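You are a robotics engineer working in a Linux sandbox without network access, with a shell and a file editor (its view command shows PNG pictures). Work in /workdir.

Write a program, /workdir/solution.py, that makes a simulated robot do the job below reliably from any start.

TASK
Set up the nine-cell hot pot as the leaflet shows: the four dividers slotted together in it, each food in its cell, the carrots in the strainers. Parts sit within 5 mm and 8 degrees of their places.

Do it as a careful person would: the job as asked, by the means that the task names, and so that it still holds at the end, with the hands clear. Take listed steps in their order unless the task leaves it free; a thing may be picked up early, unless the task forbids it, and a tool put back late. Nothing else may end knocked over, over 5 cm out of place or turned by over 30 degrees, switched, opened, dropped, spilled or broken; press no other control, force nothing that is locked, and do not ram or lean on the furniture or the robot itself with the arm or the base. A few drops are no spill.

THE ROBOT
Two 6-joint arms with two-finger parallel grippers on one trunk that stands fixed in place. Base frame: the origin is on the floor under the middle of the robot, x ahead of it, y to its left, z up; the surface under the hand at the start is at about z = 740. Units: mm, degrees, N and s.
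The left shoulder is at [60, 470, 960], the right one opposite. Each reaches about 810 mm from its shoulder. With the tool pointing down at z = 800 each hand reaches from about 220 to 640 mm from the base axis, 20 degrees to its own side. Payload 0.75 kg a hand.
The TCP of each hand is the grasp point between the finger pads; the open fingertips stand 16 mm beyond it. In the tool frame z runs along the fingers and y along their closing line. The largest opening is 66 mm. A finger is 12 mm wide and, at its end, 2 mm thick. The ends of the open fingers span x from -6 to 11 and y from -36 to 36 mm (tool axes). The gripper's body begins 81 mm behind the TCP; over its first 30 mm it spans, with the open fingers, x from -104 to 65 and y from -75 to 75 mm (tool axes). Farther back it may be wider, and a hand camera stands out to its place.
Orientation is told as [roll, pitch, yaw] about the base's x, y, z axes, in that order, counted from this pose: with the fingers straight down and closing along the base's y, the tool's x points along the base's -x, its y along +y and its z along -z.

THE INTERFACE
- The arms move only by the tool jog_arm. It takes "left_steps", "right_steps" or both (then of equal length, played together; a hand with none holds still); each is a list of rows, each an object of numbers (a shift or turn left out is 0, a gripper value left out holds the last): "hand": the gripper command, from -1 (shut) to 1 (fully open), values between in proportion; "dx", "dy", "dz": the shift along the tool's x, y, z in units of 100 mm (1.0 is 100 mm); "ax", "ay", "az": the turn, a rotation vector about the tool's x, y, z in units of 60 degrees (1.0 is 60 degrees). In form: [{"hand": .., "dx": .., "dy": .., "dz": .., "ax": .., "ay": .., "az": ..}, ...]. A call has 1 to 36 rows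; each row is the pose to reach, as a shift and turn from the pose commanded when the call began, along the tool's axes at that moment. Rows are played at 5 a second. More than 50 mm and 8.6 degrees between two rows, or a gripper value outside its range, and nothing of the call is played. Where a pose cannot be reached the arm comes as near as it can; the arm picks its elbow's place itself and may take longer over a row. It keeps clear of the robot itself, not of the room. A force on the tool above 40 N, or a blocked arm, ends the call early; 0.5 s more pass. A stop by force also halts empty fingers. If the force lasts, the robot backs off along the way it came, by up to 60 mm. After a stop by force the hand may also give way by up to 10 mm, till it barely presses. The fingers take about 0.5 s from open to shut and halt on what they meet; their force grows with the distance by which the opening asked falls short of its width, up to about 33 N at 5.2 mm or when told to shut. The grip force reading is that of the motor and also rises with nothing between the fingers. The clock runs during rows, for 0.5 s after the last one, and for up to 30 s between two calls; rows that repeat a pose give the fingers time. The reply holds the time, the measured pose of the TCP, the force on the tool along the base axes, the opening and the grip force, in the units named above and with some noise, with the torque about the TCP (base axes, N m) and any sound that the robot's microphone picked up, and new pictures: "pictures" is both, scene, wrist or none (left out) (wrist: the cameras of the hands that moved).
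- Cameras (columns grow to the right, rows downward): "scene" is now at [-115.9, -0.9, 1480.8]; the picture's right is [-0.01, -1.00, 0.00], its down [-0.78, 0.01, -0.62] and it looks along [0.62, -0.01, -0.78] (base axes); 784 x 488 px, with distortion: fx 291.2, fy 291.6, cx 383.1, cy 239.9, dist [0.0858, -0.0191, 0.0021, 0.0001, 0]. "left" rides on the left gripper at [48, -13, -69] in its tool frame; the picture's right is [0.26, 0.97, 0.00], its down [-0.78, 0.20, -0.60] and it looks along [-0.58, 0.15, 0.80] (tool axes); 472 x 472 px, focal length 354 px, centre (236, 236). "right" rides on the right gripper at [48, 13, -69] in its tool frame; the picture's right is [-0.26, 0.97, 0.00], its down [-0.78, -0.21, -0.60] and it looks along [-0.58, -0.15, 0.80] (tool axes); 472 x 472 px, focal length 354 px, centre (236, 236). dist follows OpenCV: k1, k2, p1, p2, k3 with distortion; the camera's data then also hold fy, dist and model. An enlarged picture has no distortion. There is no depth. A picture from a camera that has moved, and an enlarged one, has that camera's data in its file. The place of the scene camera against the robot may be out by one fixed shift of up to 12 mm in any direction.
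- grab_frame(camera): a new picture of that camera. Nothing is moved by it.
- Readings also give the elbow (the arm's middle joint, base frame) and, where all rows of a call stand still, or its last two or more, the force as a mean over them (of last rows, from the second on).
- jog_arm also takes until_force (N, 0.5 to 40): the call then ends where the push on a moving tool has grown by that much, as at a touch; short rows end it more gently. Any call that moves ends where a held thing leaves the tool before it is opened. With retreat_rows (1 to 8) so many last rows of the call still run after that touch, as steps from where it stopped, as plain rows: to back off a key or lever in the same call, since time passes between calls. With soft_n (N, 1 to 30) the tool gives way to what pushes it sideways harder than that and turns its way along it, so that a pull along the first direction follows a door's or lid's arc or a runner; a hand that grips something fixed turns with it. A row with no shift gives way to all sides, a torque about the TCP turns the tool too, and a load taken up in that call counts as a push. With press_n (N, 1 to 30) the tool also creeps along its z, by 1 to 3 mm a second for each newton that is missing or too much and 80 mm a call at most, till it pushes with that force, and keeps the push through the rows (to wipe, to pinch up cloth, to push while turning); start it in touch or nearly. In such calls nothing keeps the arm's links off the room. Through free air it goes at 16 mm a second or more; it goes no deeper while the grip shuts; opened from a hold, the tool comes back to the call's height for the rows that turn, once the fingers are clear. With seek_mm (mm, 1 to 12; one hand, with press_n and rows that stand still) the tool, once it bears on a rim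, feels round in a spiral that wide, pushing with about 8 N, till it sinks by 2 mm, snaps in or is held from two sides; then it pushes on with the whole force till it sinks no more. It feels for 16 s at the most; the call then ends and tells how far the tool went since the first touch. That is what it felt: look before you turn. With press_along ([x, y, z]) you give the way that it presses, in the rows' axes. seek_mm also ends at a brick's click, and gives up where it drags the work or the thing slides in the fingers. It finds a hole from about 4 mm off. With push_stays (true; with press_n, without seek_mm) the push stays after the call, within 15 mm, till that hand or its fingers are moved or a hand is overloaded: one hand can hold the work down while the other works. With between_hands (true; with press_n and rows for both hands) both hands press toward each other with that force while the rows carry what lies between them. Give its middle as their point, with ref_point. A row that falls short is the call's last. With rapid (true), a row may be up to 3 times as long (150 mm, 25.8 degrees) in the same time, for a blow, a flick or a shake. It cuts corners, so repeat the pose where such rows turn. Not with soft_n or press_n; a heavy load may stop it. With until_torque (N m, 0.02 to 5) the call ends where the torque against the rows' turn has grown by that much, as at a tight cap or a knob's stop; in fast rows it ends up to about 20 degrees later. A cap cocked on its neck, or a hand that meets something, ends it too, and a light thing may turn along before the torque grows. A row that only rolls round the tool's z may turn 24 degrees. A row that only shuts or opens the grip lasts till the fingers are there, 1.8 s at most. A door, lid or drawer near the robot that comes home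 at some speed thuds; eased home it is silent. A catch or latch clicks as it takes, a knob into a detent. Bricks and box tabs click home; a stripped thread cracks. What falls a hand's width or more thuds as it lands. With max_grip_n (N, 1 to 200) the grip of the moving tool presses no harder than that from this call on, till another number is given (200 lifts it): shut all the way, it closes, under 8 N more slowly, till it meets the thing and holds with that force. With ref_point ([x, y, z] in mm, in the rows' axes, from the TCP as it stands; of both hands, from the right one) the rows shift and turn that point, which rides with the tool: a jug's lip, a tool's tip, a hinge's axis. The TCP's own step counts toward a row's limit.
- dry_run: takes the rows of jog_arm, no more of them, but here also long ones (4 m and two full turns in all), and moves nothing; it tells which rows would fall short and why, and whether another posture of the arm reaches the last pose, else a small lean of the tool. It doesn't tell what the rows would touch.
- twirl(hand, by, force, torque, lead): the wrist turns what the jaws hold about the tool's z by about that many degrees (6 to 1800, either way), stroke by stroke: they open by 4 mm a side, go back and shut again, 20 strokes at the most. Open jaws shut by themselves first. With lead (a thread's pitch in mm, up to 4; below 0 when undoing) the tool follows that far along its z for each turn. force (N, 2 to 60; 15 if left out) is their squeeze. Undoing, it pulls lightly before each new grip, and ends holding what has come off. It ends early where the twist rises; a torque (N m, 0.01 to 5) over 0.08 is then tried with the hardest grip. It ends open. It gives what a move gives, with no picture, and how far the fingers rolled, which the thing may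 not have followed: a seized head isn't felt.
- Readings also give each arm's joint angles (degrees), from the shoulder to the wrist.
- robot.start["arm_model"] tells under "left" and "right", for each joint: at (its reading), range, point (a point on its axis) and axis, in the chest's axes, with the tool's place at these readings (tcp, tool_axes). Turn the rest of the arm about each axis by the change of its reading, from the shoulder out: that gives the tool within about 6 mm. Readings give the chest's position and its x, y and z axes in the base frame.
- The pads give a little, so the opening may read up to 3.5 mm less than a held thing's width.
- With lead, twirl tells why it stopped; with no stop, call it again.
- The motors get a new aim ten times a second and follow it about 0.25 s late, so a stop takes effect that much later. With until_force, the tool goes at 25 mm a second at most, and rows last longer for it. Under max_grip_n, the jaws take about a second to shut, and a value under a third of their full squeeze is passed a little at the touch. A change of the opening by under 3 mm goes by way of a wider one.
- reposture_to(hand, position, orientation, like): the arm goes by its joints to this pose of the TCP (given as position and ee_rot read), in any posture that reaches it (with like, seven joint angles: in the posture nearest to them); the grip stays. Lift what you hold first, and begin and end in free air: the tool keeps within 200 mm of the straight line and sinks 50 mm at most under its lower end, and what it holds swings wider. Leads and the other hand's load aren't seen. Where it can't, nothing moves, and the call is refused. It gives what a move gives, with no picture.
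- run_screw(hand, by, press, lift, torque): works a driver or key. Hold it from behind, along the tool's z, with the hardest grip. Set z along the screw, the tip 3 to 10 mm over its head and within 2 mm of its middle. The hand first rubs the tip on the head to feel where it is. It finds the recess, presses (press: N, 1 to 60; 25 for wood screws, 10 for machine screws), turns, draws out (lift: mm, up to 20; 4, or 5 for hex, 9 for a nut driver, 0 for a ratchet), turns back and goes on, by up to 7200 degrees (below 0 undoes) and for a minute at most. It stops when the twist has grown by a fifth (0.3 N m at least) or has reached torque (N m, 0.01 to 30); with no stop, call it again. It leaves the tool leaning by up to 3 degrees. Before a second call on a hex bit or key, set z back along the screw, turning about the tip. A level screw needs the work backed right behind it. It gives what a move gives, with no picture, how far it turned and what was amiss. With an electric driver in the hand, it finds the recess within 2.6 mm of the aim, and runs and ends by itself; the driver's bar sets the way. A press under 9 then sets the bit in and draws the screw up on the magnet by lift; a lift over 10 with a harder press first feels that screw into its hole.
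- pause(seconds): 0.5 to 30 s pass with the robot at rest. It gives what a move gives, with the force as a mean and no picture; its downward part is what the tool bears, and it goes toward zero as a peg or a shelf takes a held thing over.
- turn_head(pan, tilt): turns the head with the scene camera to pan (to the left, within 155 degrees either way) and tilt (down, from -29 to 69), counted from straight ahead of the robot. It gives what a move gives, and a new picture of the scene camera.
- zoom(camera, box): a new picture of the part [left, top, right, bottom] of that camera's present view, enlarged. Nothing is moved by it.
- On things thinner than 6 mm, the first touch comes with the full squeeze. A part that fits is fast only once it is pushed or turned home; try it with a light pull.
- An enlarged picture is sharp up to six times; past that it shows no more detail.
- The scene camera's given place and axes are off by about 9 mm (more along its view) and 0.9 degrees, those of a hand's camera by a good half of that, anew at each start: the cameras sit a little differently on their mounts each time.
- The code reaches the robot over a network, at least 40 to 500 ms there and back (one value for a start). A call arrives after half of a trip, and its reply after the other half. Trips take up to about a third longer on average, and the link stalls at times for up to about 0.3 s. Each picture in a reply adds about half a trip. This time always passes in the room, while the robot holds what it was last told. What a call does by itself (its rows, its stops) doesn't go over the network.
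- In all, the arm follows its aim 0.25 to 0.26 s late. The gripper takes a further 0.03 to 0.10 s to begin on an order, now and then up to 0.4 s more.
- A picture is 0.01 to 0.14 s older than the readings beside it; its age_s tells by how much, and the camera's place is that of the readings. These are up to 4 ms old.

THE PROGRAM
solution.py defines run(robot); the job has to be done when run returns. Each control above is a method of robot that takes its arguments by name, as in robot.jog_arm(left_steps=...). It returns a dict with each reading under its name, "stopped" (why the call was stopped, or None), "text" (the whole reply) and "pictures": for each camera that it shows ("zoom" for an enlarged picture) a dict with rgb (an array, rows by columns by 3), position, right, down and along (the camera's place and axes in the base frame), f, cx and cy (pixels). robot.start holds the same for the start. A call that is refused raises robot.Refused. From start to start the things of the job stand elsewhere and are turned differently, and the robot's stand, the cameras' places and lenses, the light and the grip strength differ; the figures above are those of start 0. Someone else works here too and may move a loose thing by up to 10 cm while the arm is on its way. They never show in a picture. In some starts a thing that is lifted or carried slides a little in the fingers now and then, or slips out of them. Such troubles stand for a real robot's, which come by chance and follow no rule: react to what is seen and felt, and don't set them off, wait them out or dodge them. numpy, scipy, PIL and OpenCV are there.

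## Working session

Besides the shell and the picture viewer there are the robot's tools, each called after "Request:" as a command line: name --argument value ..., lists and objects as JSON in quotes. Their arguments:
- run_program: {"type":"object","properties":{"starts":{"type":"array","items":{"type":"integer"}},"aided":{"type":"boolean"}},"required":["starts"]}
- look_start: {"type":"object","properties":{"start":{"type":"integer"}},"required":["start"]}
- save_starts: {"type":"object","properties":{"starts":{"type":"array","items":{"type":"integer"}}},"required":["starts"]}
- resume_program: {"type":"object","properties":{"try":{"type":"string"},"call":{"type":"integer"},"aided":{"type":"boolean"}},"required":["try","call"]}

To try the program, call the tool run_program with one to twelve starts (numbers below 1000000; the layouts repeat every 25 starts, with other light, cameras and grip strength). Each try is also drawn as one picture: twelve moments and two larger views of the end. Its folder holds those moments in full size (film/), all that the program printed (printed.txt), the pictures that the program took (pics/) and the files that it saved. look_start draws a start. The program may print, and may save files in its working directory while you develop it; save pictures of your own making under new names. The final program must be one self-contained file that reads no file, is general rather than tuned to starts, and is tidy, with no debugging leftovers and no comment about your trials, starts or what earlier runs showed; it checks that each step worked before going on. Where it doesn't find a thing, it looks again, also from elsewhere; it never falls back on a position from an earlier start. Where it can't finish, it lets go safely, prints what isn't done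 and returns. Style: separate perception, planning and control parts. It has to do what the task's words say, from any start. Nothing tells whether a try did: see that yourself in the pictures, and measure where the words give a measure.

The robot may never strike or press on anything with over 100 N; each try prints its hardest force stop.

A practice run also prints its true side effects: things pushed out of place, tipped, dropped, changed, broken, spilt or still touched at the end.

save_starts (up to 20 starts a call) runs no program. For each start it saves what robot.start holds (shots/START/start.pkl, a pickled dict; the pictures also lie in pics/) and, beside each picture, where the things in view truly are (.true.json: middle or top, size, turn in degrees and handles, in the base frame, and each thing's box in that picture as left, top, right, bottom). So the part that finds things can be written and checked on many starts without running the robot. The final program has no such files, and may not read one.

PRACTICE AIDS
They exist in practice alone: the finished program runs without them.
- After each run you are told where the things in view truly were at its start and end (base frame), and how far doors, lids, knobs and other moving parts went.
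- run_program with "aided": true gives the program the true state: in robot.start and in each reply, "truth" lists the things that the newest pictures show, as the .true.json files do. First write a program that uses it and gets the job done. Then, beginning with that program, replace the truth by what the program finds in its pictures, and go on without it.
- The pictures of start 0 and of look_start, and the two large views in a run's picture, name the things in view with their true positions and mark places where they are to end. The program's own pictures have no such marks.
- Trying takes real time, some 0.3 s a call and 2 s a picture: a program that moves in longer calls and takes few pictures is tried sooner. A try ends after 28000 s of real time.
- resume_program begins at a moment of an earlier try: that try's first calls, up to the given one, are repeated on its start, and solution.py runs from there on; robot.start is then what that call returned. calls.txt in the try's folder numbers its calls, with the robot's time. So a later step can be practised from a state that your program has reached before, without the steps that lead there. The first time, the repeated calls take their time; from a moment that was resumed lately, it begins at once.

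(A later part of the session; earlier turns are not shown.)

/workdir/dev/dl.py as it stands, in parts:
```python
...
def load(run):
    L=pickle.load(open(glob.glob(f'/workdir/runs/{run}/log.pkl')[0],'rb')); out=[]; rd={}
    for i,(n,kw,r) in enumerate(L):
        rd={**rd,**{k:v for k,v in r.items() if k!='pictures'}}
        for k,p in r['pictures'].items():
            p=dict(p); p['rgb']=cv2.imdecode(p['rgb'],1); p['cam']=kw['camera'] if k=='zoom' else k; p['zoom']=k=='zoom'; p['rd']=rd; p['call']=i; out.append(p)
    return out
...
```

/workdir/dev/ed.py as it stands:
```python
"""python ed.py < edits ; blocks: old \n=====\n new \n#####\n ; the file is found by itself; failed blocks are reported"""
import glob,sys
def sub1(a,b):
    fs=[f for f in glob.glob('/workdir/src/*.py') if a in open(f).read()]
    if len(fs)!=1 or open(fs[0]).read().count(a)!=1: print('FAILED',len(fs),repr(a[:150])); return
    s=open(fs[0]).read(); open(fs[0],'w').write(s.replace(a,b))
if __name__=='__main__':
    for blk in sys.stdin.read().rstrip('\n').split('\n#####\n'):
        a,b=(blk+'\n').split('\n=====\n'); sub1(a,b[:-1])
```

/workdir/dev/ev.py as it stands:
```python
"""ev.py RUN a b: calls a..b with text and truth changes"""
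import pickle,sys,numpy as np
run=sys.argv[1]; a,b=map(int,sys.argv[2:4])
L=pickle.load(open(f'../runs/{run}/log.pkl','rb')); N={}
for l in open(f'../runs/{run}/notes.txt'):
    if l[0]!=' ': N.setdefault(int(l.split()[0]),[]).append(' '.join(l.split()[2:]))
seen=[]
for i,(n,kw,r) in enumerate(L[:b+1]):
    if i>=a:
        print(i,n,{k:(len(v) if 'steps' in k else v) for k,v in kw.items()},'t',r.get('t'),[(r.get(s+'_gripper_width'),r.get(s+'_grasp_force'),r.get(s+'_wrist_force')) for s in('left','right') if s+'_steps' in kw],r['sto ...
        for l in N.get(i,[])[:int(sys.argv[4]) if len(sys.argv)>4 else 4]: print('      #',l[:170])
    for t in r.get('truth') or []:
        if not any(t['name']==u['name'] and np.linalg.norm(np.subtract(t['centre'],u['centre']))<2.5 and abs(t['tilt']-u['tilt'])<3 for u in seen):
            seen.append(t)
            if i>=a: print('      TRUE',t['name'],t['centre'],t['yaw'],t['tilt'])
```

Request:
run_program --starts '[1,2,3,4,5,6]' --aided true

```text
start 1: the program ran to its end; ended at 1837 s after 761 calls; force stops 0; side effects: none; picture: runs/034_start1/film.png
truly, at the start (base frame, mm): square pot middle [573.0, 27.0, 772.0], turned -85.0 degrees; slotted divider middle [518.0, 352.0, 777.0], turned 28.0 degrees; slotted divider middle [551.0, 290.0, 777.0], turned 28.0 degrees; slotted divider middle [535.0, 321.0, 777.0], turned 28.0 degrees; slotted divider middle [568.0, 260.0, 777.0], turned 28.0 degrees; strainer middle [671.0, -199.0, 790.0], turned -94.0 degrees; strainer middle [674.0, -336.0, 790.0], turned -63.0 degrees; corn round middle [421.0, -187.0, 756.0], turned -101.0 degrees; corn round middle [486.0, -332.0, 756.0], turned -91.0 degrees; tofu cube middle [492.0, -190.0,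 761.0], turned -95.0 degrees; tofu cube middle [560.0, -264.0, 761.0], turned -87.0 degrees; shiitake mushroom middle [418.0, -258.0, 756.0], turned -99.0 degrees; shiitake mushroom middle [557.0, -335.0, 756.0], turned -85.0 degrees; carrot round middle [415.0, -329.0, 756.0], turned -97.0 degrees; carrot round middle [563.0, -194.0, 756.0], turned -89.0 degrees; soup base block middle [489.0, -261.0, 757.0], turned -93.0 degrees
truly, at the end (base frame, mm): square pot middle [329.0, -8.0, 772.0], turned -90.0 degrees; slotted divider middle [367.0, -9.0, 771.0], turned -90.0 degrees; slotted divider middle [292.0, -9.0, 771.0], turned -90.0 degrees; slotted divider middle [329.0, -46.0, 771.0], turned 0.0 degrees; slotted divider middle [330.0, 29.0, 771.0], turned 180.0 degrees; strainer middle [330.0, 70.0, 794.0], turned 91.0 degrees; strainer middle [292.0, -259.0, 768.0], turned -49.0 degrees; corn round middle [254.0, -82.0, 756.0], turned 89.0 degrees; corn round middle [406.0, 69.0, 756.0], turned -82.0 degrees; tofu cube middle [406.0, -7.0, 761.0], turned -90.0 degrees; tofu cube middle [254.0, -7.0, 761.0], turned -90.0 degrees; shiitake mushroom middle [255.0, 68.0, 756.0], turned -90.0 degrees; shiitake mushroom middle [405.0, -84.0, 756.0], turned -84.0 degrees; carrot round middle [331.0, 66.0, 760.0], turned -92.0 degrees; carrot round middle [515.0, -83.0, 752.0], turned -90.0 degrees; soup base block middle [329.0, -9.0, 757.0], turned 0.0 degrees
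SLIP 124 the upper divider at cell (+0, +0.5) 20
Looking again, as the move was stopped: dev slip 11.
SLIP 182 the strainer at cell (+0, +1) 19
Looking again, as the move was stopped: dev slip 10.
Looking again, as the strainer is not where it was.
Looking again, as the strainer is not where it was.
Looking again, as the strainer is not where it was.
Looking again, as the strainer is not where it was.
Looking again, as the strainer is not where it was.
Looking again, as the strainer is not where it was.
Looking again, as the strainer is not where it was.
Looking again, as the strainer is not where it was.
Looking again, as the strainer is not where it was.
SLIP 380 the corn at cell (+1, +1) 19
Looking again, as the move was stopped: dev slip 9.
Looking again, as the move was stopped: stopped in row 10 (right hand): the held thing left the tool; the commanded pose is now the measured one.
SLIP 533 the carrot at cell (+0, +1) 18
Looking again, as the move was stopped: dev slip 9.
SLIP 629 the mushroom at cell (+1, -1) 21
Looking again, as the mushroom is not in the fingers.
Traceback (most recent call last):
  File "solution.py", line 2763, in run
    try: _run(robot)
         ~~~~^^^^^^^
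  File "solution.py", line 2743, in run
    _plain(Dropper(robot))
    ~~~~~~^^^^^^^^^^^^^^^^
  File "solution.py", line 2693, in run
    undone = job.undone()
  File "solution.py", line 2679, in undone
    return [seat.name for seat in SEATS if seat.misfit(self.world) > 1] + ["putting the pot back"] * away
                                                                          ~~~~~~~~~~~~~~~~~~~~~~~~~^~~~~~
TypeError: can't multiply sequence by non-int of type 'numpy.bool'

start 2: the program ran to its end; ended at 1866 s after 753 calls; force stops 0; side effects: none; picture: runs/034_start2/film.png
truly, at the start (base frame, mm): square pot middle [534.0, 21.0, 772.0], turned -90.0 degrees; slotted divider middle [517.0, 349.0, 777.0], turned -26.0 degrees; slotted divider middle [487.0, 285.0, 777.0], turned -26.0 degrees; slotted divider middle [502.0, 317.0, 777.0], turned -26.0 degrees; slotted divider middle [472.0, 254.0, 777.0], turned -26.0 degrees; strainer middle [701.0, -202.0, 790.0], turned -103.0 degrees; strainer middle [703.0, -319.0, 790.0], turned -96.0 degrees; corn round middle [460.0, -179.0, 756.0], turned -98.0 degrees; corn round middle [530.0, -321.0, 756.0], turned -88.0 degrees; tofu cube middle [531.0, -179.0, 761.0], turned -92.0 degrees; tofu cube middle [602.0, -250.0, 761.0], turned -84.0 degrees; shiitake mushroom middle [460.0, -250.0, 756.0], turned -96.0 degrees; shiitake mushroom middle [601.0, -321.0, 756.0], turned -82.0 degrees; carrot round middle [459.0, -321.0, 756.0], turned -94.0 degrees; carrot round middle [602.0, -179.0, 756.0], turned -86.0 degrees; soup base block middle [531.0, -250.0, 757.0], turned -90.0 degrees
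truly, at the end (base frame, mm): square pot middle [529.0, 21.0, 772.0], turned -90.0 degrees; slotted divider middle [491.0, 22.0, 771.0], turned -90.0 degrees; slotted divider middle [568.0, 22.0, 771.0], turned -90.0 degrees; slotted divider middle [530.0, 59.0, 771.0], turned 0.0 degrees; slotted divider middle [529.0, -16.0, 771.0], turned 0.0 degrees; strainer middle [529.0, -58.0, 794.0], turned -90.0 degrees; strainer middle [530.0, 101.0, 794.0], turned 91.0 degrees; corn round middle [605.0, 98.0, 756.0], turned -98.0 degrees; corn round middle [454.0, -55.0, 756.0], turned 16.0 degrees; tofu cube middle [454.0, 21.0, 761.0], turned -90.0 degrees; tofu cube middle [605.0, 22.0, 761.0], turned -90.0 degrees; shiitake mushroom middle [606.0, -56.0, 756.0], turned -90.0 degrees; shiitake mushroom middle [453.0, 98.0, 756.0], turned -90.0 degrees; carrot round middle [530.0, -54.0, 760.0], turned -100.0 degrees; carrot round middle [528.0, 98.0, 760.0], turned -86.0 degrees; soup base block middle [529.0, 21.0, 757.0], turned -90.0 degrees
SLIP 64 the lower divider at cell (+0.5, +0) 20
Looking again, as the move was stopped: dev slip 11.
Looking again, as the move was stopped: stopped in row 13 (left hand): the held thing left the tool; the commanded pose is now the measured one.
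Looking again, as the upper divider does not stand where it was left.
Looking again, as the upper divider does not stand where it was left.
Looking again, as the upper divider does not stand where it was left.
Looking again, as the upper divider does not stand where it was left.
SLIP 340 the strainer at cell (+0, -1) 22
Looking again, as the move was stopped: dev slip 13.
SLIP 404 the tofu at cell (+1, +0) 21
Looking again, as the move was stopped: dev slip 11.
SLIP 500 the corn at cell (-1, -1) 23
Looking again, as the move was stopped: dev slip 14.
SLIP 592 the mushroom at cell (-1, +1) 24
Looking again, as the move was stopped: dev slip 14.
Looking again, as the mushroom is not in the fingers.
Looking again, as the mushroom is not in the fingers.
Looking again, as the mushroom is not in the fingers.
Traceback (most recent call last):
  File "solution.py", line 2763, in run
    try: _run(robot)
         ~~~~^^^^^^^
  File "solution.py", line 2743, in run
    _plain(Dropper(robot))
    ~~~~~~^^^^^^^^^^^^^^^^
  File "solution.py", line 2693, in run
    undone = job.undone()
  File "solution.py", line 2679, in undone
    return [seat.name for seat in SEATS if seat.misfit(self.world) > 1] + ["putting the pot back"] * away
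                                                                          ~~~~~~~~~~~~~~~~~~~~~~~~~^~~~~~
TypeError: can't multiply sequence by non-int of type 'numpy.bool'

start 3: the program ran to its end; ended at 1261 s after 496 calls; force stops 0; side effects: none; picture: runs/034_start3/film.png
truly, at the start (base frame, mm): square pot middle [529.0, 23.0, 772.0], turned -85.0 degrees; slotted divider middle [560.0, 338.0, 777.0], turned -1.0 degrees; slotted divider middle [559.0, 268.0, 777.0], turned -1.0 degrees; slotted divider middle [559.0, 303.0, 777.0], turned -1.0 degrees; slotted divider middle [558.0, 233.0, 777.0], turned -1.0 degrees; strainer middle [731.0, -190.0, 790.0], turned -104.0 degrees; strainer middle [658.0, -331.0, 790.0], turned -99.0 degrees; corn round middle [413.0, -204.0, 756.0], turned -95.0 degrees; corn round middle [492.0, -342.0, 756.0], turned -85.0 degrees; tofu cube middle [484.0, -200.0, 761.0], turned -89.0 degrees; tofu cube middle [559.0, -267.0, 761.0], turned -81.0 degrees; shiitake mushroom middle [417.0, -275.0, 756.0], turned -93.0 degrees; shiitake mushroom middle [563.0, -338.0, 756.0], turned -79.0 degrees; carrot round middle [422.0, -346.0, 756.0], turned -91.0 degrees; carrot round middle [555.0, -196.0, 756.0], turned -83.0 degrees; soup base block middle [488.0, -271.0, 757.0], turned -87.0 degrees
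truly, at the end (base frame, mm): square pot middle [523.0, 22.0, 772.0], turned -85.0 degrees; slotted divider middle [560.0, 26.0, 771.0], turned -85.0 degrees; slotted divider middle [485.0, 20.0, 771.0], turned -85.0 degrees; slotted divider middle [526.0, -14.0, 771.0], turned 4.0 degrees; slotted divider middle [520.0, 59.0, 771.0], turned 4.0 degrees; strainer middle [530.0, -55.0, 794.0], turned -85.0 degrees; strainer middle [516.0, 99.0, 794.0], turned 95.0 degrees; corn round middle [591.0, 105.0, 756.0], turned -93.0 degrees; corn round middle [455.0, -60.0, 756.0], turned -19.0 degrees; tofu cube middle [599.0, 30.0, 761.0], turned -85.0 degrees; tofu cube middle [449.0, 15.0, 761.0], turned -175.0 degrees; shiitake mushroom middle [442.0, 90.0, 756.0], turned -85.0 degrees; shiitake mushroom middle [606.0, -47.0, 756.0], turned -85.0 degrees; carrot round middle [531.0, -53.0, 760.0], turned -89.0 degrees; carrot round middle [518.0, 98.0, 760.0], turned -67.0 degrees; soup base block middle [524.0, 22.0, 757.0], turned -85.0 degrees
SLIP 66 the lower divider at cell (+0.5, +0) 26
Looking again, as the move was stopped: dev slip 17.
SLIP 193 the strainer at cell (+0, -1) 18
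Looking again, as the move was stopped: dev slip 9.
SLIP 228 the tofu at cell (+1, +0) 17
Looking again, as the move was stopped: dev slip 8.
SLIP 265 the tofu at cell (-1, +0) 21
Looking again, as the move was stopped: dev slip 12.
SLIP 318 the corn at cell (-1, -1) 23
Looking again, as the move was stopped: dev slip 14.
Looking again, as the corn is not where it was.
Looking again, as the corn is not where it was.
Traceback (most recent call last):
  File "solution.py", line 2763, in run
    try: _run(robot)
         ~~~~^^^^^^^
  File "solution.py", line 2743, in run
    _plain(Dropper(robot))
    ~~~~~~^^^^^^^^^^^^^^^^
  File "solution.py", line 2693, in run
    undone = job.undone()
  File "solution.py", line 2679, in undone
    return [seat.name for seat in SEATS if seat.misfit(self.world) > 1] + ["putting the pot back"] * away
                                                                          ~~~~~~~~~~~~~~~~~~~~~~~~~^~~~~~
TypeError: can't multiply sequence by non-int of type 'numpy.bool'

start 4: the program ran to its end; ended at 1172 s after 476 calls; force stops 0; side effects: none; picture: runs/034_start4/film.png
truly, at the start (base frame, mm): square pot middle [539.0, 28.0, 772.0], turned -90.0 degrees; slotted divider middle [591.0, 344.0, 777.0], turned -6.0 degrees; slotted divider middle [584.0, 274.0, 777.0], turned -6.0 degrees; slotted divider middle [588.0, 309.0, 777.0], turned -6.0 degrees; slotted divider middle [581.0, 239.0, 777.0], turned -6.0 degrees; strainer middle [699.0, -195.0, 790.0], turned -87.0 degrees; strainer middle [693.0, -320.0, 790.0], turned -87.0 degrees; corn round middle [422.0, -188.0, 756.0], turned -100.0 degrees; corn round middle [487.0, -332.0, 756.0], turned -90.0 degrees; tofu cube middle [493.0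, -191.0, 761.0], turned -94.0 degrees; tofu cube middle [561.0, -264.0, 761.0], turned -86.0 degrees; shiitake mushroom middle [419.0, -259.0, 756.0], turned -98.0 degrees; shiitake mushroom middle [558.0, -335.0, 756.0], turned -84.0 degrees; carrot round middle [416.0, -329.0, 756.0], turned -96.0 degrees; carrot round middle [564.0, -193.0, 756.0], turned -88.0 degrees; soup base block middle [490.0, -261.0, 757.0], turned -92.0 degrees
truly, at the end (base frame, mm): square pot middle [330.0, -7.0, 772.0], turned -90.0 degrees; slotted divider middle [367.0, -7.0, 771.0], turned -90.0 degrees; slotted divider middle [291.0, -7.0, 771.0], turned -90.0 degrees; slotted divider middle [329.0, -44.0, 771.0], turned 0.0 degrees; slotted divider middle [517.0, 124.0, 741.0], turned -11.0 degrees; strainer middle [699.0, -195.0, 790.0], turned -87.0 degrees; strainer middle [693.0, -320.0, 790.0], turned -87.0 degrees; corn round middle [422.0, -188.0, 756.0], turned -100.0 degrees; corn round middle [487.0, -332.0, 756.0], turned -90.0 degrees; tofu cube middle [493.0, -191.0, 761.0], turned -94.0 degrees; tofu cube middle [561.0, -264.0, 761.0], turned -86.0 degrees; shiitake mushroom middle [419.0, -259.0, 756.0], turned -98.0 degrees; shiitake mushroom middle [558.0, -335.0, 756.0], turned -84.0 degrees; carrot round middle [416.0, -329.0, 756.0], turned -96.0 degrees; carrot round middle [564.0, -193.0, 756.0], turned -88.0 degrees; soup base block middle [490.0, -261.0, 757.0], turned -92.0 degrees
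Looking again, as the pot is not where it was.
Looking again, as the lower divider cannot be set down as it is held.
SLIP 194 the upper divider at cell (+0, +0.5) 18
Looking again, as the move was stopped: dev slip 9.
Looking again, as the upper divider does not stand where it was left.
Looking again, as the upper divider does not stand where it was left.
Looking again, as the upper divider does not stand where it was left.
Looking again, as the upper divider does not stand where it was left.
Looking again, as the upper divider does not stand where it was left.
Looking again, as the upper divider does not stand where it was left.
Looking again, as the upper divider does not stand where it was left.
Looking again, as the upper divider does not stand where it was left.
Looking again, as the move was stopped: stopped in row 9 (left hand): the held thing left the tool; the commanded pose is now the measured one.
Looking again, as the move was stopped: stopped in row 9 (left hand): the held thing left the tool; the commanded pose is now the measured one.
Traceback (most recent call last):
  File "solution.py", line 2763, in run
    try: _run(robot)
         ~~~~^^^^^^^
  File "solution.py", line 2743, in run
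    _plain(Dropper(robot))
    ~~~~~~^^^^^^^^^^^^^^^^
  File "solution.py", line 2693, in run
    undone = job.undone()
  File "solution.py", line 2679, in undone
    return [seat.name for seat in SEATS if seat.misfit(self.world) > 1] + ["putting the pot back"] * away
                                                                          ~~~~~~~~~~~~~~~~~~~~~~~~~^~~~~~
TypeError: can't multiply sequence by non-int of type 'numpy.bool'

start 5: the program ran to its end; ended at 1837 s after 763 calls; force stops 0; side effects: none; picture: runs/034_start5/film.png
truly, at the start (base frame, mm): square pot middle [514.0, 22.0, 772.0], turned -93.0 degrees; slotted divider middle [550.0, 346.0, 777.0], turned -13.0 degrees; slotted divider middle [534.0, 277.0, 777.0], turned -13.0 degrees; slotted divider middle [542.0, 312.0, 777.0], turned -13.0 degrees; slotted divider middle [527.0, 243.0, 777.0], turned -13.0 degrees; strainer middle [713.0, -197.0, 790.0], turned -84.0 degrees; strainer middle [727.0, -312.0, 790.0], turned -61.0 degrees; corn round middle [431.0, -185.0, 756.0], turned -97.0 degrees; corn round middle [505.0, -326.0, 756.0], turned -87.0 degrees; tofu cube middle [502.0, -184.0, 761.0], turned -91.0 degrees; tofu cube middle [574.0, -253.0, 761.0], turned -83.0 degrees; shiitake mushroom middle [432.0, -256.0, 756.0], turned -95.0 degrees; shiitake mushroom middle [576.0, -324.0, 756.0], turned -81.0 degrees; carrot round middle [434.0, -327.0, 756.0], turned -93.0 degrees; carrot round middle [573.0, -182.0, 756.0], turned -85.0 degrees; soup base block middle [503.0, -255.0, 757.0], turned -89.0 degrees
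truly, at the end (base frame, mm): square pot middle [509.0, 21.0, 772.0], turned -93.0 degrees; slotted divider middle [546.0, 19.0, 771.0], turned 87.0 degrees; slotted divider middle [472.0, 23.0, 771.0], turned -93.0 degrees; slotted divider middle [507.0, -18.0, 771.0], turned -4.0 degrees; slotted divider middle [511.0, 59.0, 771.0], turned -3.0 degrees; strainer middle [513.0, 100.0, 794.0], turned 87.0 degrees; strainer middle [506.0, -56.0, 794.0], turned -93.0 degrees; corn round middle [432.0, -48.0, 756.0], turned 31.0 degrees; corn round middle [589.0, 92.0, 756.0], turned -86.0 degrees; tofu cube middle [585.0, 17.0, 761.0], turned -93.0 degrees; tofu cube middle [434.0, 25.0, 761.0], turned 83.0 degrees; shiitake mushroom middle [438.0, 102.0, 756.0], turned -93.0 degrees; shiitake mushroom middle [583.0, -58.0, 756.0], turned -93.0 degrees; carrot round middle [505.0, -55.0, 760.0], turned -97.0 degrees; carrot round middle [515.0, 100.0, 760.0], turned -84.0 degrees; soup base block middle [510.0, 22.0, 757.0], turned -93.0 degrees
Looking again, as the pot is not where it was.
SLIP 146 the upper divider at cell (+0, -0.5) 21
Looking again, as the move was stopped: dev slip 12.
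Looking again, as the move was stopped: stopped in row 12 (left hand): the held thing left the tool; the commanded pose is now the measured one.
SLIP 249 the strainer at cell (+0, +1) 23
Looking again, as the move was stopped: dev slip 14.
Looking again, as the strainer is not where it was.
Looking again, as the strainer is not where it was.
Looking again, as the strainer is not where it was.
SLIP 460 the tofu at cell (+1, +0) 21
Looking again, as the move was stopped: dev slip 12.
SLIP 527 the corn at cell (-1, -1) 19
Looking again, as the move was stopped: dev slip 10.
Looking again, as the corn does not show in the fingers.
SLIP 586 the soup at cell (+0, +0) 21
Looking again, as the move was stopped: dev slip 12.
Looking again, as the soup is not in the fingers.
Traceback (most recent call last):
  File "solution.py", line 2763, in run
    try: _run(robot)
         ~~~~^^^^^^^
  File "solution.py", line 2743, in run
    _plain(Dropper(robot))
    ~~~~~~^^^^^^^^^^^^^^^^
  File "solution.py", line 2693, in run
    undone = job.undone()
  File "solution.py", line 2679, in undone
    return [seat.name for seat in SEATS if seat.misfit(self.world) > 1] + ["putting the pot back"] * away
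                                                                          ~~~~~~~~~~~~~~~~~~~~~~~~~^~~~~~
TypeError: can't multiply sequence by non-int of type 'numpy.bool'

start 6: the program ran to its end; ended at 1269 s after 483 calls; force stops 0; side effects: none; picture: runs/034_start6/film.png
truly, at the start (base frame, mm): square pot middle [540.0, 21.0, 772.0], turned -89.0 degrees; slotted divider middle [409.0, 335.0, 777.0], turned 25.0 degrees; slotted divider middle [439.0, 271.0, 777.0], turned 25.0 degrees; slotted divider middle [424.0, 303.0, 777.0], turned 25.0 degrees; slotted divider middle [454.0, 240.0, 777.0], turned 25.0 degrees; strainer middle [712.0, -203.0, 790.0], turned -64.0 degrees; strainer middle [734.0, -302.0, 790.0], turned -89.0 degrees; corn round middle [452.0, -202.0, 756.0], turned -99.0 degrees; corn round middle [520.0, -345.0, 756.0], turned -89.0 degrees; tofu cube middle [523.0, -203.0, 761.0], turned -93.0 degrees; tofu cube middle [593.0, -276.0, 761.0], turned -85.0 degrees; shiitake mushroom middle [451.0, -273.0, 756.0], turned -97.0 degrees; shiitake mushroom middle [591.0, -347.0, 756.0], turned -83.0 degrees; carrot round middle [449.0, -344.0, 756.0], turned -95.0 degrees; carrot round middle [594.0, -205.0, 756.0], turned -87.0 degrees; soup base block middle [522.0, -274.0, 757.0], turned -91.0 degrees
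truly, at the end (base frame, mm): square pot middle [535.0, 21.0, 772.0], turned -89.0 degrees; slotted divider middle [572.0, 22.0, 771.0], turned 91.0 degrees; slotted divider middle [498.0, 20.0, 771.0], turned -89.0 degrees; slotted divider middle [536.0, -16.0, 771.0], turned 1.0 degrees; slotted divider middle [534.0, 60.0, 771.0], turned 1.0 degrees; strainer middle [533.0, 99.0, 794.0], turned 91.0 degrees; strainer middle [537.0, -57.0, 794.0], turned -89.0 degrees; corn round middle [461.0, -56.0, 756.0], turned 77.0 degrees; corn round middle [611.0, 98.0, 756.0], turned -87.0 degrees; tofu cube middle [460.0, 19.0, 761.0], turned -89.0 degrees; tofu cube middle [610.0, 24.0, 761.0], turned -89.0 degrees; shiitake mushroom middle [460.0, 96.0, 756.0], turned 151.0 degrees; shiitake mushroom middle [614.0, -53.0, 756.0], turned -89.0 degrees; carrot round middle [536.0, -55.0, 760.0], turned -94.0 degrees; carrot round middle [534.0, 96.0, 760.0], turned -83.0 degrees; soup base block middle [536.0, 21.0, 757.0], turned -89.0 degrees
SLIP 63 the lower divider at cell (+0.5, +0) 17
Looking again, as the move was stopped: dev slip 7.
Looking again, as the upper divider does not stand where it was left.
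SLIP 182 the strainer at cell (+0, +1) 22
Looking again, as the move was stopped: dev slip 13.
SLIP 265 the tofu at cell (-1, +0) 18
Looking again, as the move was stopped: dev slip 8.
SLIP 314 the corn at cell (-1, -1) 22
Looking again, as the move was stopped: dev slip 12.
SLIP 411 the mushroom at cell (-1, +1) 22
Looking again, as the move was stopped: stopped in row 10 (right hand): the held thing left the tool; the commanded pose is now the measured one.
Looking again, as the move was stopped: dev slip 12.
Traceback (most recent call last):
  File "solution.py", line 2763, in run
    try: _run(robot)
         ~~~~^^^^^^^
  File "solution.py", line 2743, in run
    _plain(Dropper(robot))
    ~~~~~~^^^^^^^^^^^^^^^^
  File "solution.py", line 2693, in run
    undone = job.undone()
  File "solution.py", line 2679, in undone
    return [seat.name for seat in SEATS if seat.misfit(self.world) > 1] + ["putting the pot back"] * away
                                                                          ~~~~~~~~~~~~~~~~~~~~~~~~~^~~~~~
TypeError: can't multiply sequence by non-int of type 'numpy.bool'
```

```bash
cd /workdir/dev; python ed.py <<'E'
 + ["putting the pot back"] * away
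=====
 + (["putting the pot back"] if away else [])
E
grep -E -B4 "TROUBLE the strainer is not" ../runs/034_start1/notes.txt | cut -c1-190 | head -18; grep -E "found strainer" ../runs/034_start1/notes.txt | head -4; python ev.py 034_start1 186 192 0 | grep TRUE; echo; grep -E -B4 "TROUBLE the (strainer|corn) is not w" ../runs/034_start[35]/notes.txt -h | grep -v " go " | cut -c1-190 | head -24
```

```text
225 92/495 move rescue strainer right 4.00 strainer [329.2 -220.9 769.7 89.9 -45.3 130.4] [-5.7 5.7 17.2 0.0 -89.9 135.0] 58.00 None
226 92/499 go right [316.2 -232.3 822.6 0.3 0.0 40.3] off [-5.4 -3.3 -3.9] 0.76
227 92/500 bearings right Fit(q0.61 s86 n1.2 w0.45) [0.5 -0.4 -0.3 -0.3 0.2 -0.0]
227 92/500 standing strainer Fit(q0.52 s32 n0.2 w0.44) 0.00 [0.2 0.2 0.2 -0.1 0.1 -0.0]
227 92/500 TROUBLE the strainer is not where it was
--
233 94/509 move rescue strainer right 4.00 strainer [329.0 -220.8 769.7 89.9 -45.3 130.7] [-5.7 5.7 17.2 0.0 -89.9 135.0] 58.00 None
234 94/511 go right [316.1 -232.2 822.6 0.3 0.0 40.6] off [-3.0 -3.5 -2.0] 0.75
235 94/512 bearings right Fit(q0.62 s91 n0.5 w0.43) [0.1 -0.0 -0.0 0.1 0.1 -0.1]
235 95/512 standing strainer Fit(q0.53 s32 n0.3 w0.45) 0.00 [0.4 0.4 0.3 0.0 -0.0 0.0]
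235 95/512 TROUBLE the strainer is not where it was
--
245 102/535 move rescue strainer right 4.00 strainer [329.2 -221.0 769.7 89.8 -45.1 130.4] [-5.7 5.7 17.2 -0.0 -89.8 135.0] 58.00 None
246 102/539 go right [316.1 -232.2 822.7 0.1 -0.0 40.3] off [-4.1 -1.5 -2.1] 0.66
247 103/540 bearings right Fit(q0.61 s89 n1.1 w0.44) [0.4 -0.4 -0.5 -0.2 0.2 -0.1]
247 103/540 standing strainer Fit(q0.53 s32 n0.2 w0.44) 0.00 [0.2 0.2 0.3 -0.1 0.1 -0.0]
247 103/540 TROUBLE the strainer is not where it was
--
205 81/446 found strainer Fit(q0.63 s122 n0.6 w0.52) [514.5 -333.1 771.6] 90.10
225 92/495 found strainer Fit(q0.62 s59 n1.0 w0.47) [291.9 -255.1 767.6] 90.10
245 102/535 found strainer Fit(q0.62 s58 n0.4 w0.46) [291.9 -255.1 767.6] 90.16
265 112/573 found strainer Fit(q0.62 s58 n0.3 w0.49) [292.0 -255.1 767.7] 90.14
      TRUE strainer [675.0, -337.0, 829.0] -64.0 1
      TRUE strainer [514.0, -336.0, 772.0] -26.0 90
      TRUE corn round [483.0, -334.0, 756.0] -89.0 0
      TRUE shiitake mushroom [563.0, -340.0, 756.0] -86.0 0
      TRUE soup base block [486.0, -260.0, 757.0] -95.0 0

338 132/748 move the corn at cell (-1, -1) right 25.77 corn [404.0 -233.0 743.5 0.0 0.0 -154.4] [2.0 2.0 23.5 0.0 0.0 45.0] 43 [256.7 -80.6 744.0 0.0 0.0 0.1]
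340 133/757 bearings right Fit(q0.73 s50 n1.1 w0.68) [-0.4 0.0 1.0 -0.1 -0.1 0.1]
340 133/758 standing corn Fit(q0.41 s16 n1.5 w0.39) 0.84 [-0.7 3.0 0.0 0.0 0.0 0.0]
340 133/758 TROUBLE the corn is not where it was
--
344 136/770 move the corn at cell (-1, -1) right 25.76 corn [408.8 -234.1 743.5 0.0 0.0 -154.4] [2.0 2.0 23.5 0.0 0.0 45.0] 43 [256.7 -80.6 744.0 -0.0 0.0 0.1]
346 136/774 bearings right Fit(q0.72 s53 n0.3 w0.66) [0.1 -0.0 0.1 -0.1 -0.0 -0.1]
346 136/774 standing corn Fit(q0.39 s15 n1.7 w0.37) 0.84 [3.4 -0.5 0.0 0.0 0.0 0.0]
346 136/774 TROUBLE the corn is not where it was
--
271 108/587 move rescue strainer right 8.00 strainer [630.0 -162.7 769.4 -89.5 -45.3 115.1] [-5.9 -5.9 18.4 0.0 59.7 45.0] 58.00 None
273 108/594 bearings right Fit(q0.51 s17 n0.4 w0.36) [-0.2 0.1 -0.3 -0.0 -0.1 0.0]
273 108/595 standing strainer Fit(q0.58 s32 n0.1 w0.31) 0.00 [-0.1 0.1 -0.2 -0.1 -0.1 -0.0]
273 108/595 TROUBLE the strainer is not where it was
--
278 110/603 move rescue strainer right 8.00 strainer [630.1 -162.7 769.4 -89.5 -45.3 115.1] [-5.9 -5.9 18.4 0.0 59.7 45.0] 58.00 None
280 110/606 bearings right Fit(q0.54 s18 n0.4 w0.38) [-0.2 0.1 -0.3 -0.0 -0.1 0.0]
280 110/606 standing strainer Fit(q0.58 s32 n0.1 w0.28) 0.00 [0.0 -0.0 -0.1 -0.3 -0.3 -0.0]
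280 110/606 TROUBLE the strainer is not where it was
--
397 218/959 bearings right Fit(q0.00 s0 n0.0 w0.00) [0.0 0.0 0.0 0.0 0.0 0.0]
397 219/959 standing strainer Fit(q0.06 s2 n1.6 w0.01) 0.00 [3.6 -6.3 0.0 0.0 0.0 -5.5]
397 219/959 TROUBLE the strainer is not where it was
```

```bash
cd /workdir/dev; grep -E -B3 "TROUBLE the (pot|lower)" ../runs/034_start[45]/notes.txt -h | cut -c1-190; grep -E "TROUBLE|move resc|found" ../runs/034_start4/notes.txt | cut -c1-190 | sed -n 3,12p;  grep -E -B2 "TROUBLE the upper" ../runs/034_start[26]/notes.txt -h | cut -c1-190
```

```text
71 38/166 go right [328.0 -237.6 915.0 -0.0 -31.0 90.0] off [-1.2 -0.8 -1.1] 0.47
72 38/170 go left [366.0 -4.9 876.8 0.0 3.5 -90.0] off [-0.1 0.6 0.2] 0.25
73 38/172 vessel pot Fit(q0.09 s17 n3.4 w0.04) [6.9 -6.8 0.0 -0.0 0.0 1.0]
73 38/172 TROUBLE the pot is not where it was
--
87 46/211 grip lower divider 1.30 31.00
88 46/213 bearings right Fit(q0.70 s183 n0.3 w0.63) [0.1 0.1 -0.2 0.1 -0.0 0.0]
88 47/214 held lower divider Fit(q0.53 s41 n3.3 w0.44) [5.8 0.5 -18.8 1.6 2.4 0.3]
88 47/214 TROUBLE the lower divider cannot be set down as it is held
--
71 38/164 go right [331.5 -237.5 915.0 -0.0 -31.0 89.8] off [0.5 -1.0 -0.1] 0.28
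72 38/167 go left [370.2 -4.9 876.8 -0.0 3.5 -90.2] off [-1.8 -1.2 -0.9] 0.12
73 38/169 vessel pot Fit(q0.08 s13 n2.3 w0.04) [2.9 6.0 0.0 0.0 0.0 0.7]
73 38/169 TROUBLE the pot is not where it was
202 67/449 TROUBLE the move was stopped: dev slip 9
218 76/481 found upper divider Fit(q0.75 s188 n0.6 w0.63) [509.3 208.4 741.1] 89.22
218 78/484 move rescue upper divider left 0.00 upper divider [509.3 208.4 741.1 -89.2 0.1 -4.8] [2.4 -17.5 -1.2 89.1 30.0 -0.5] 0 [493.3 180.7 741.1 -89.2 0.1 -4.8]
228 79/505 TROUBLE the upper divider does not stand where it was left
243 89/541 found upper divider Fit(q0.71 s177 n0.7 w0.64) [508.0 204.7 741.2] 89.62
243 91/543 move rescue upper divider left 0.00 upper divider [508.0 204.7 741.2 -89.6 0.3 -4.6] [2.3 -17.7 -1.3 89.6 30.0 -0.5] 0 [493.9 180.4 741.2 -89.6 0.3 -4.6]
256 91/570 TROUBLE the upper divider does not stand where it was left
271 103/605 found upper divider Fit(q0.72 s180 n0.8 w0.67) [506.5 199.5 741.0] 89.90
271 105/607 move rescue upper divider left 0.00 upper divider [506.5 199.5 741.0 -89.9 0.3 -4.4] [2.3 -17.6 -1.4 89.9 30.0 -0.3] 0 [494.5 178.7 741.0 -89.9 0.3 -4.4]
284 106/628 TROUBLE the upper divider does not stand where it was left
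162 70/359 bearings left Fit(q0.87 s6 n0.3 w0.87) [-0.0 -0.2 0.1 0.0 0.0 0.1]
162 70/359 standing upper divider Fit(q0.11 s4 n2.5 w0.05) 1 [-5.8 -1.1 -3.7 0.0 0.1 -0.3]
162 70/359 TROUBLE the upper divider does not stand where it was left
--
185 84/415 bearings left Fit(q0.83 s10 n0.7 w0.73) [-0.2 -0.2 0.5 0.1 0.0 0.1]
185 84/415 standing upper divider Fit(q0.07 s2 n1.6 w0.03) 1 [0.9 0.2 -4.5 -0.0 -0.2 -0.0]
185 84/415 TROUBLE the upper divider does not stand where it was left
--
209 99/468 bearings left Fit(q0.88 s7 n0.4 w0.86) [0.0 -0.1 0.1 0.0 0.1 0.1]
209 99/468 standing upper divider Fit(q0.10 s3 n2.4 w0.05) 1 [0.4 0.2 -7.3 -0.0 -0.1 -0.1]
209 99/468 TROUBLE the upper divider does not stand where it was left
--
244 115/536 bearings left Fit(q0.86 s7 n0.4 w0.85) [-0.1 -0.2 0.1 0.0 0.0 0.1]
244 115/537 standing upper divider Fit(q0.13 s5 n3.1 w0.03) 1 [7.9 0.3 4.9 -0.0 -0.2 0.0]
244 115/537 TROUBLE the upper divider does not stand where it was left
--
158 69/386 bearings left Fit(q0.63 s51 n0.6 w0.25) [0.1 -0.1 -0.3 -0.2 0.0 0.0]
158 69/387 standing upper divider Fit(q0.42 s15 n0.7 w0.24) 1 [-0.5 -1.3 -0.0 -0.2 0.0 -0.0]
158 69/387 TROUBLE the upper divider does not stand where it was left
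```

```bash
cd /workdir/dev; grep -n -A22 "^def coloured_share" ../src/f_find.py; python ev.py 034_start4 72 100 1 | grep -E -A1 "left_steps|TRUE|held" | grep -E "TRUE|go left|held" | cut -c1-170; sed -n '/^8[0-9] /p' ../runs/034_start4/notes.txt | grep -E "held|put" | cut -c1-170;  python ev.py 034_start4 220 228 1 | cut -c1-170; python ev.py 034_start6 150 158 1 | cut -c1-170
```

```text
89:def coloured_share(view, kind, place, boxes):
90-    """How much of what should show of a part's coloured body has its colour."""
91-    body = carry(place, SHAPES[kind].bodies[-1])
92-    points = body * 0.85 + body.mean(axis=0) * 0.15
93-    pixels = view.project(points[~hidden(points, view.eye, boxes)])
94-    pixels = pixels[view.shows(pixels)]
95-    return view.sample(pixels, colour_mask(view, kind)).mean() if len(pixels) else 0.0
96-
97-
98-# ======================================================================================
99-# Perception: first guesses for a part that has fallen and may lie any way up
100-# ======================================================================================
101-
102-
103-class Clues:
104-    """What one view tells of a lost part: edges that no known thing explains, and the part's colour."""
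105-
106-    WAYS = 8
107-
108-    def __init__(self, view, kind, things, spot):
109-        self.view = view
110-        self.scale = view.focal / np.linalg.norm(spot - view.eye)
111-        known = shape_of(things, np.eye(4))
      # go left [366.0 -4.9 876.8 0.0 3.5 -90.0] off [-0.1 0.6 0.2] 0.25
      TRUE slotted divider [366.0, -3.0, 854.0] -90.0 3
      # go left [300.0 480.0 1000.0 0.0 0.0 -30.0] off [2.2 -0.6 2.6] 0.37
      TRUE slotted divider [300.0, 478.0, 977.0] -30.0 0
      # go left [457.0 -21.5 876.8 -0.0 3.5 90.1] off [-16.6 18.6 -4.7] 0.29
      TRUE slotted divider [433.0, 1.0, 832.0] 90.0 2
      TRUE slotted divider [434.0, -1.0, 835.0] 90.0 2
      TRUE slotted divider [438.0, -6.0, 846.0] 90.0 3
      # go left [458.0 -29.2 896.3 -1.8 6.3 89.8] off [-15.2 19.4 -22.6] 1.29
      TRUE slotted divider [441.0, -14.0, 850.0] 90.0 5
      # go left [300.0 480.0 1000.0 0.0 0.0 -30.0] off [0.1 0.0 0.6] 0.29
      TRUE slotted divider [298.0, 479.0, 975.0] -30.0 0
      # go left [590.3 344.6 835.2 -0.2 0.4 -5.6] off [-0.1 -0.3 -1.6] 0.26
      TRUE slotted divider [589.0, 342.0, 809.0] -6.0 0
      # go left [592.3 346.4 823.9 0.4 0.4 -5.6] off [-0.9 0.2 -1.9] 0.41
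      TRUE slotted divider [589.0, 344.0, 797.0] -5.0 0
      # go left [592.3 346.4 800.9 0.4 0.4 -5.6] off [-0.1 0.2 0.9] 0.39
85 46/208 held lower divider Fit(q0.41 s41 n3.8 w0.28) [-9.7 1.6 18.5 -1.8 -2.8 -0.3]
88 47/214 held lower divider Fit(q0.53 s41 n3.3 w0.44) [5.8 0.5 -18.8 1.6 2.4 0.3]
88 47/214 TROUBLE the lower divider cannot be set down as it is held
220 grab_frame {'camera': 'left'} t None []  
      # bearings left Fit(q0.79 s5 n0.4 w0.67) [0.2 0.3 -0.0 -0.0 0.0 0.1]
221 jog_arm {'left_steps': 6} t 561.3 [(7.5, 0.1, [0.4, -0.3, 1.7])]  
      # go left [511.5 207.6 789.0 0.0 -0.1 -34.7] off [0.7 0.6 0.2] 0.50
222 jog_arm {'left_steps': 13} t 564.6 [(7.5, 0.1, [-0.4, 1.4, 6.4])]  
      # go left [511.5 207.6 756.0 0.0 -0.1 -34.7] off [-0.6 1.1 1.8] 0.16
223 jog_arm {'left_steps': 16} t 568.6 [(7.2, 0.1, [-2.7, 3.7, 3.0])]  
      # go left [495.0 180.2 756.0 0.1 -0.0 -34.9] off [3.4 3.1 2.0] 0.59
      TRUE slotted divider [509.0, 203.0, 741.0] -5.0 90
224 jog_arm {'left_steps': 7} t 570.7 [(7.5, 0.1, [5.9, -1.8, 3.4])]  
      # go left [492.5 177.7 756.0 0.1 -0.0 -34.9] off [5.1 4.6 1.9] 1.05
225 jog_arm {'left_steps': 8} t 573.0 [(7.0, 0.1, [0.0, 1.5, 4.2])]  
      # go left [490.4 176.0 756.0 0.1 -0.0 -34.9] off [4.7 5.1 1.6] 0.54
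226 jog_arm {'left_steps': 11} t 576.0 [(7.9, 0.0, [-0.2, -0.1, -2.5])]  
      # go left [495.1 181.1 812.6 0.4 -0.1 -34.4] off [-0.4 -0.1 -1.3] 0.31
227 jog_arm {'left_steps': 2} t 577.7 [(65.9, 0.1, [3.1, -2.0, -0.4])]  
228 grab_frame {'camera': 'left'} t None []  
      # bearings left Fit(q0.91 s4 n2.2 w0.90) [-0.8 -1.7 0.7 0.3 -0.1 0.0]
150 jog_arm {'left_steps': 11} t 409.9 [(1.3, 32.8, [2.0, -2.0, -0.5])]  
      # go left [330.1 -44.3 866.9 -0.1 -1.3 0.2] off [-1.0 1.3 -4.7] 0.53
      TRUE slotted divider [329.0, -36.0, 838.0] 0.0 176
151 jog_arm {'left_steps': 10} t 412.7 [(1.3, 33.2, [-1.6, 2.2, -0.8])]  
      # go left [330.3 -44.6 867.9 -0.1 -1.3 0.2] off [-0.3 0.9 -0.0] 0.62
      TRUE slotted divider [329.0, -36.0, 844.0] 0.0 176
152 jog_arm {'left_steps': 17} t 416.9 [(1.3, 33.1, [3.7, -7.7, -2.3])]  
      # go left [330.0 -43.6 835.8 -0.1 -4.8 0.2] off [-0.2 0.9 -1.4] 0.61
      TRUE slotted divider [331.0, -35.0, 811.0] 0.0 180
153 jog_arm {'left_steps': 8} t 419.3 [(1.3, 32.5, [-0.4, 0.3, 0.8])]  
      # go left [330.0 -43.6 814.6 -0.1 -4.8 0.2] off [-0.6 0.6 0.8] 0.42
      TRUE slotted divider [330.0, -36.0, 792.0] 0.0 180
154 jog_arm {'left_steps': 9} t 421.9 [(1.3, 32.7, [-0.5, -1.0, -1.0])]  
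      # go left [330.0 -43.6 794.8 -0.1 -4.8 0.2] off [-0.5 0.2 1.3] 0.17
      TRUE slotted divider [330.0, -36.0, 772.0] 0.0 180
155 jog_arm {'left_steps': 4} t 423.5 [(13.3, 0.0, [-1.5, 3.6, -0.6])]  
156 jog_arm {'left_steps': 11} t 426.5 [(13.3, 0.1, [-0.8, 0.2, -2.3])]  
      # go left [329.1 -42.6 846.0 0.3 -4.7 0.1] off [-0.3 0.5 -1.5] 0.24
157 jog_arm {'left_steps': 2} t 428.2 [(65.9, 0.0, [0.9, -2.7, -0.8])]  
158 grab_frame {'camera': 'left'} t None []  
      # bearings left Fit(q0.63 s51 n0.6 w0.25) [0.1 -0.1 -0.3 -0.2 0.0 0.0]
```

```bash
cd /workdir/dev; python - <<'E'
import pickle
L=pickle.load(open('../runs/034_start4/log.pkl','rb'))
for i in range(80,88):
    n,kw,r=L[i]
    if 'left_steps' in kw: print(i,r['text'][:900].replace('\n',' | '))
E
grep -n -A75 "^class Chain" ../src/a_geometry.py
```

```text
83 t: 218.6 | left_position: [438.3, -12.9, 874.6] | left_ee_rot: [-1.8, 5.8, 86.5] | left_wrist_force: [-2.9, 3.9, 0.6] | left_torque: [0.17, -0.03, -0.07] | left_gripper_width: 1.9 | left_grasp_force: 31.7 | left_joint angles: [51.1, 64.8, 0.0, 17.6, 2.6, 92.0, 137.8] | left_elbow: [246.2, 240.5, 1034.6] | right_position: [415.8, -258.8, 911.6] | right_ee_rot: [-2.0, -28.8, 90.1] | right_wrist_force: [-1.4, -1.2, 0.9] | right_torque: [-0.05, -0.02, -0.01] | right_gripper_width: 66.0 | right_grasp_force: 0.0 | right_joint angles: [18.3, 10.4, 0.0, 111.3, 34.4, 52.0, -91.5] | right_elbow: [162.1, -435.7, 1242.8] | left joints allow a turn about the tool's z of: [310.0, -30.0] | chest position: [0.2, -0.1, 960.0] | chest axes: [[1.0, 0.0, 0.0], [0.0, 1.0, 0.0], [0.0, 0.0, 1.0]] | head pan, tilt: [-0.1, 50.0]
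86 t: 222.4 | left_position: [440.7, -19.7, 876.6] | left_ee_rot: [-2.7, 7.6, 86.8] | left_wrist_force: [4.7, -5.2, -3.3] | left_torque: [0.07, 0.02, -0.05] | left_gripper_width: 1.3 | left_grasp_force: 31.0 | left_joint angles: [51.1, 64.7, 0.0, 17.7, 3.1, 90.1, 138.3] | left_elbow: [246.6, 239.9, 1034.1] | right_position: [416.1, -258.4, 911.8] | right_ee_rot: [-2.0, -28.8, 90.2] | right_wrist_force: [-2.1, -0.3, 0.5] | right_torque: [-0.03, 0.02, 0.02] | right_gripper_width: 66.0 | right_grasp_force: 0.0 | right_joint angles: [18.3, 10.4, 0.0, 111.3, 34.4, 52.0, -91.5] | right_elbow: [162.1, -435.7, 1242.8] | left joints allow a turn about the tool's z of: [310.0, -30.0] | chest position: [0.2, -0.1, 960.0] | chest axes: [[1.0, 0.0, 0.0], [0.0, 1.0, 0.0], [0.0, 0.0, 1.0]] | head pan, tilt: [-0.1, 50.0]
118:class Chain:
119-    """Kinematics of one arm: waist, shoulder, elbow and a roll-pitch-roll wrist."""
120-
121-    WRIST_TO_TOOL = np.array([[0.0, 0, 1], [0, 1, 0], [-1, 0, 0]])
122-    MASSES = (0.8, 0.7, 0.7)
123-
124-    def __init__(self, model, chest):
125-        points = np.array(model["point"]) + chest
126-        self.shoulder = points[1]
127-        self.upper = np.linalg.norm(points[3] - points[1])
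128-        self.fore = np.linalg.norm(points[5] - points[3])
129-        self.hand = np.linalg.norm(np.array(model["tcp"]) + chest - points[5])
130-
131-    def frames(self, q):
132-        """The tool's pose, and a point on each joint's axis with that axis."""
133-        rotation, place, points, axes = np.eye(3), self.shoulder, [], []
134-        for axis, angle, length in zip((Z, Y, Y, X, Y, X), q, (0, self.upper, self.fore, 0, 0, self.hand)):
135-            points.append(place)
136-            axes.append(rotation @ axis)
137-            rotation = rotation @ turn(axis * angle)
138-            place = place + rotation[:, 0] * length
139-        return pose(place, rotation @ self.WRIST_TO_TOOL), np.array(points), np.array(axes)
140-
141-    def tool(self, q):
142-        return self.frames(q)[0]
143-
144-    def to_wrist(self, tool):
145-        return tool[:3, 3] - tool[:3, 2] * self.hand - self.shoulder
146-
147-    def joints(self, tool):
148-        wrist = self.to_wrist(tool)
149-        span = min(np.linalg.norm(wrist), self.upper + self.fore - 0.5)
150-        elbow = np.arccos(np.clip((span**2 - self.upper**2 - self.fore**2) / (2 * self.upper * self.fore), -1, 1))
151-        waist = np.arctan2(wrist[1], wrist[0])
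152-        shoulder = -np.arctan2(wrist[2], np.hypot(*wrist[:2]))
153-        shoulder -= np.arctan2(self.fore * np.sin(elbow), self.upper + self.fore * np.cos(elbow))
154-        m = (turn(Z * waist) @ turn(Y * (shoulder + elbow))).T @ tool[:3, :3] @ self.WRIST_TO_TOOL.T
155-        return np.array([waist, shoulder, elbow, np.arctan2(m[1, 0], -m[2, 0]),
156-                         np.arccos(np.clip(m[0, 0], -1, 1)), np.arctan2(m[0, 1], m[0, 2])])
157-
158-    def slack(self, tool):
159-        """How much farther the arm could stretch."""
160-        return self.upper + self.fore - np.linalg.norm(self.to_wrist(tool))
161-
162-    def reaches(self, tool, slack=12.0):
163-        q = self.joints(tool) / DEG
164-        return self.slack(tool) > slack and q[2] < 150 and abs(q[3]) < 125 and 12 < q[4] < 119 and abs(q[5]) < 166
165-
166-    def loads(self, q, payload):
167-        """Rough torque of the arm's own weight and its payload (kg) about each joint (N m)."""
168-        tool, points, axes = self.frames(q)
169-        lumps = (points[2], points[3], (points[3] + tool[:3, 3]) / 2 - 15 * tool[:3, 0], tool[:3, 3])
170-        torques = np.zeros(6)
171-        for lump, mass, joints in zip(lumps, (*self.MASSES, payload), (2, 3, 6, 6)):
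172-            moment = np.cross(lump - points[:joints], -Z * mass * 9.81e-3)
173-            torques[:joints] += np.sum(moment * axes[:joints], axis=1)
174-        return torques
```

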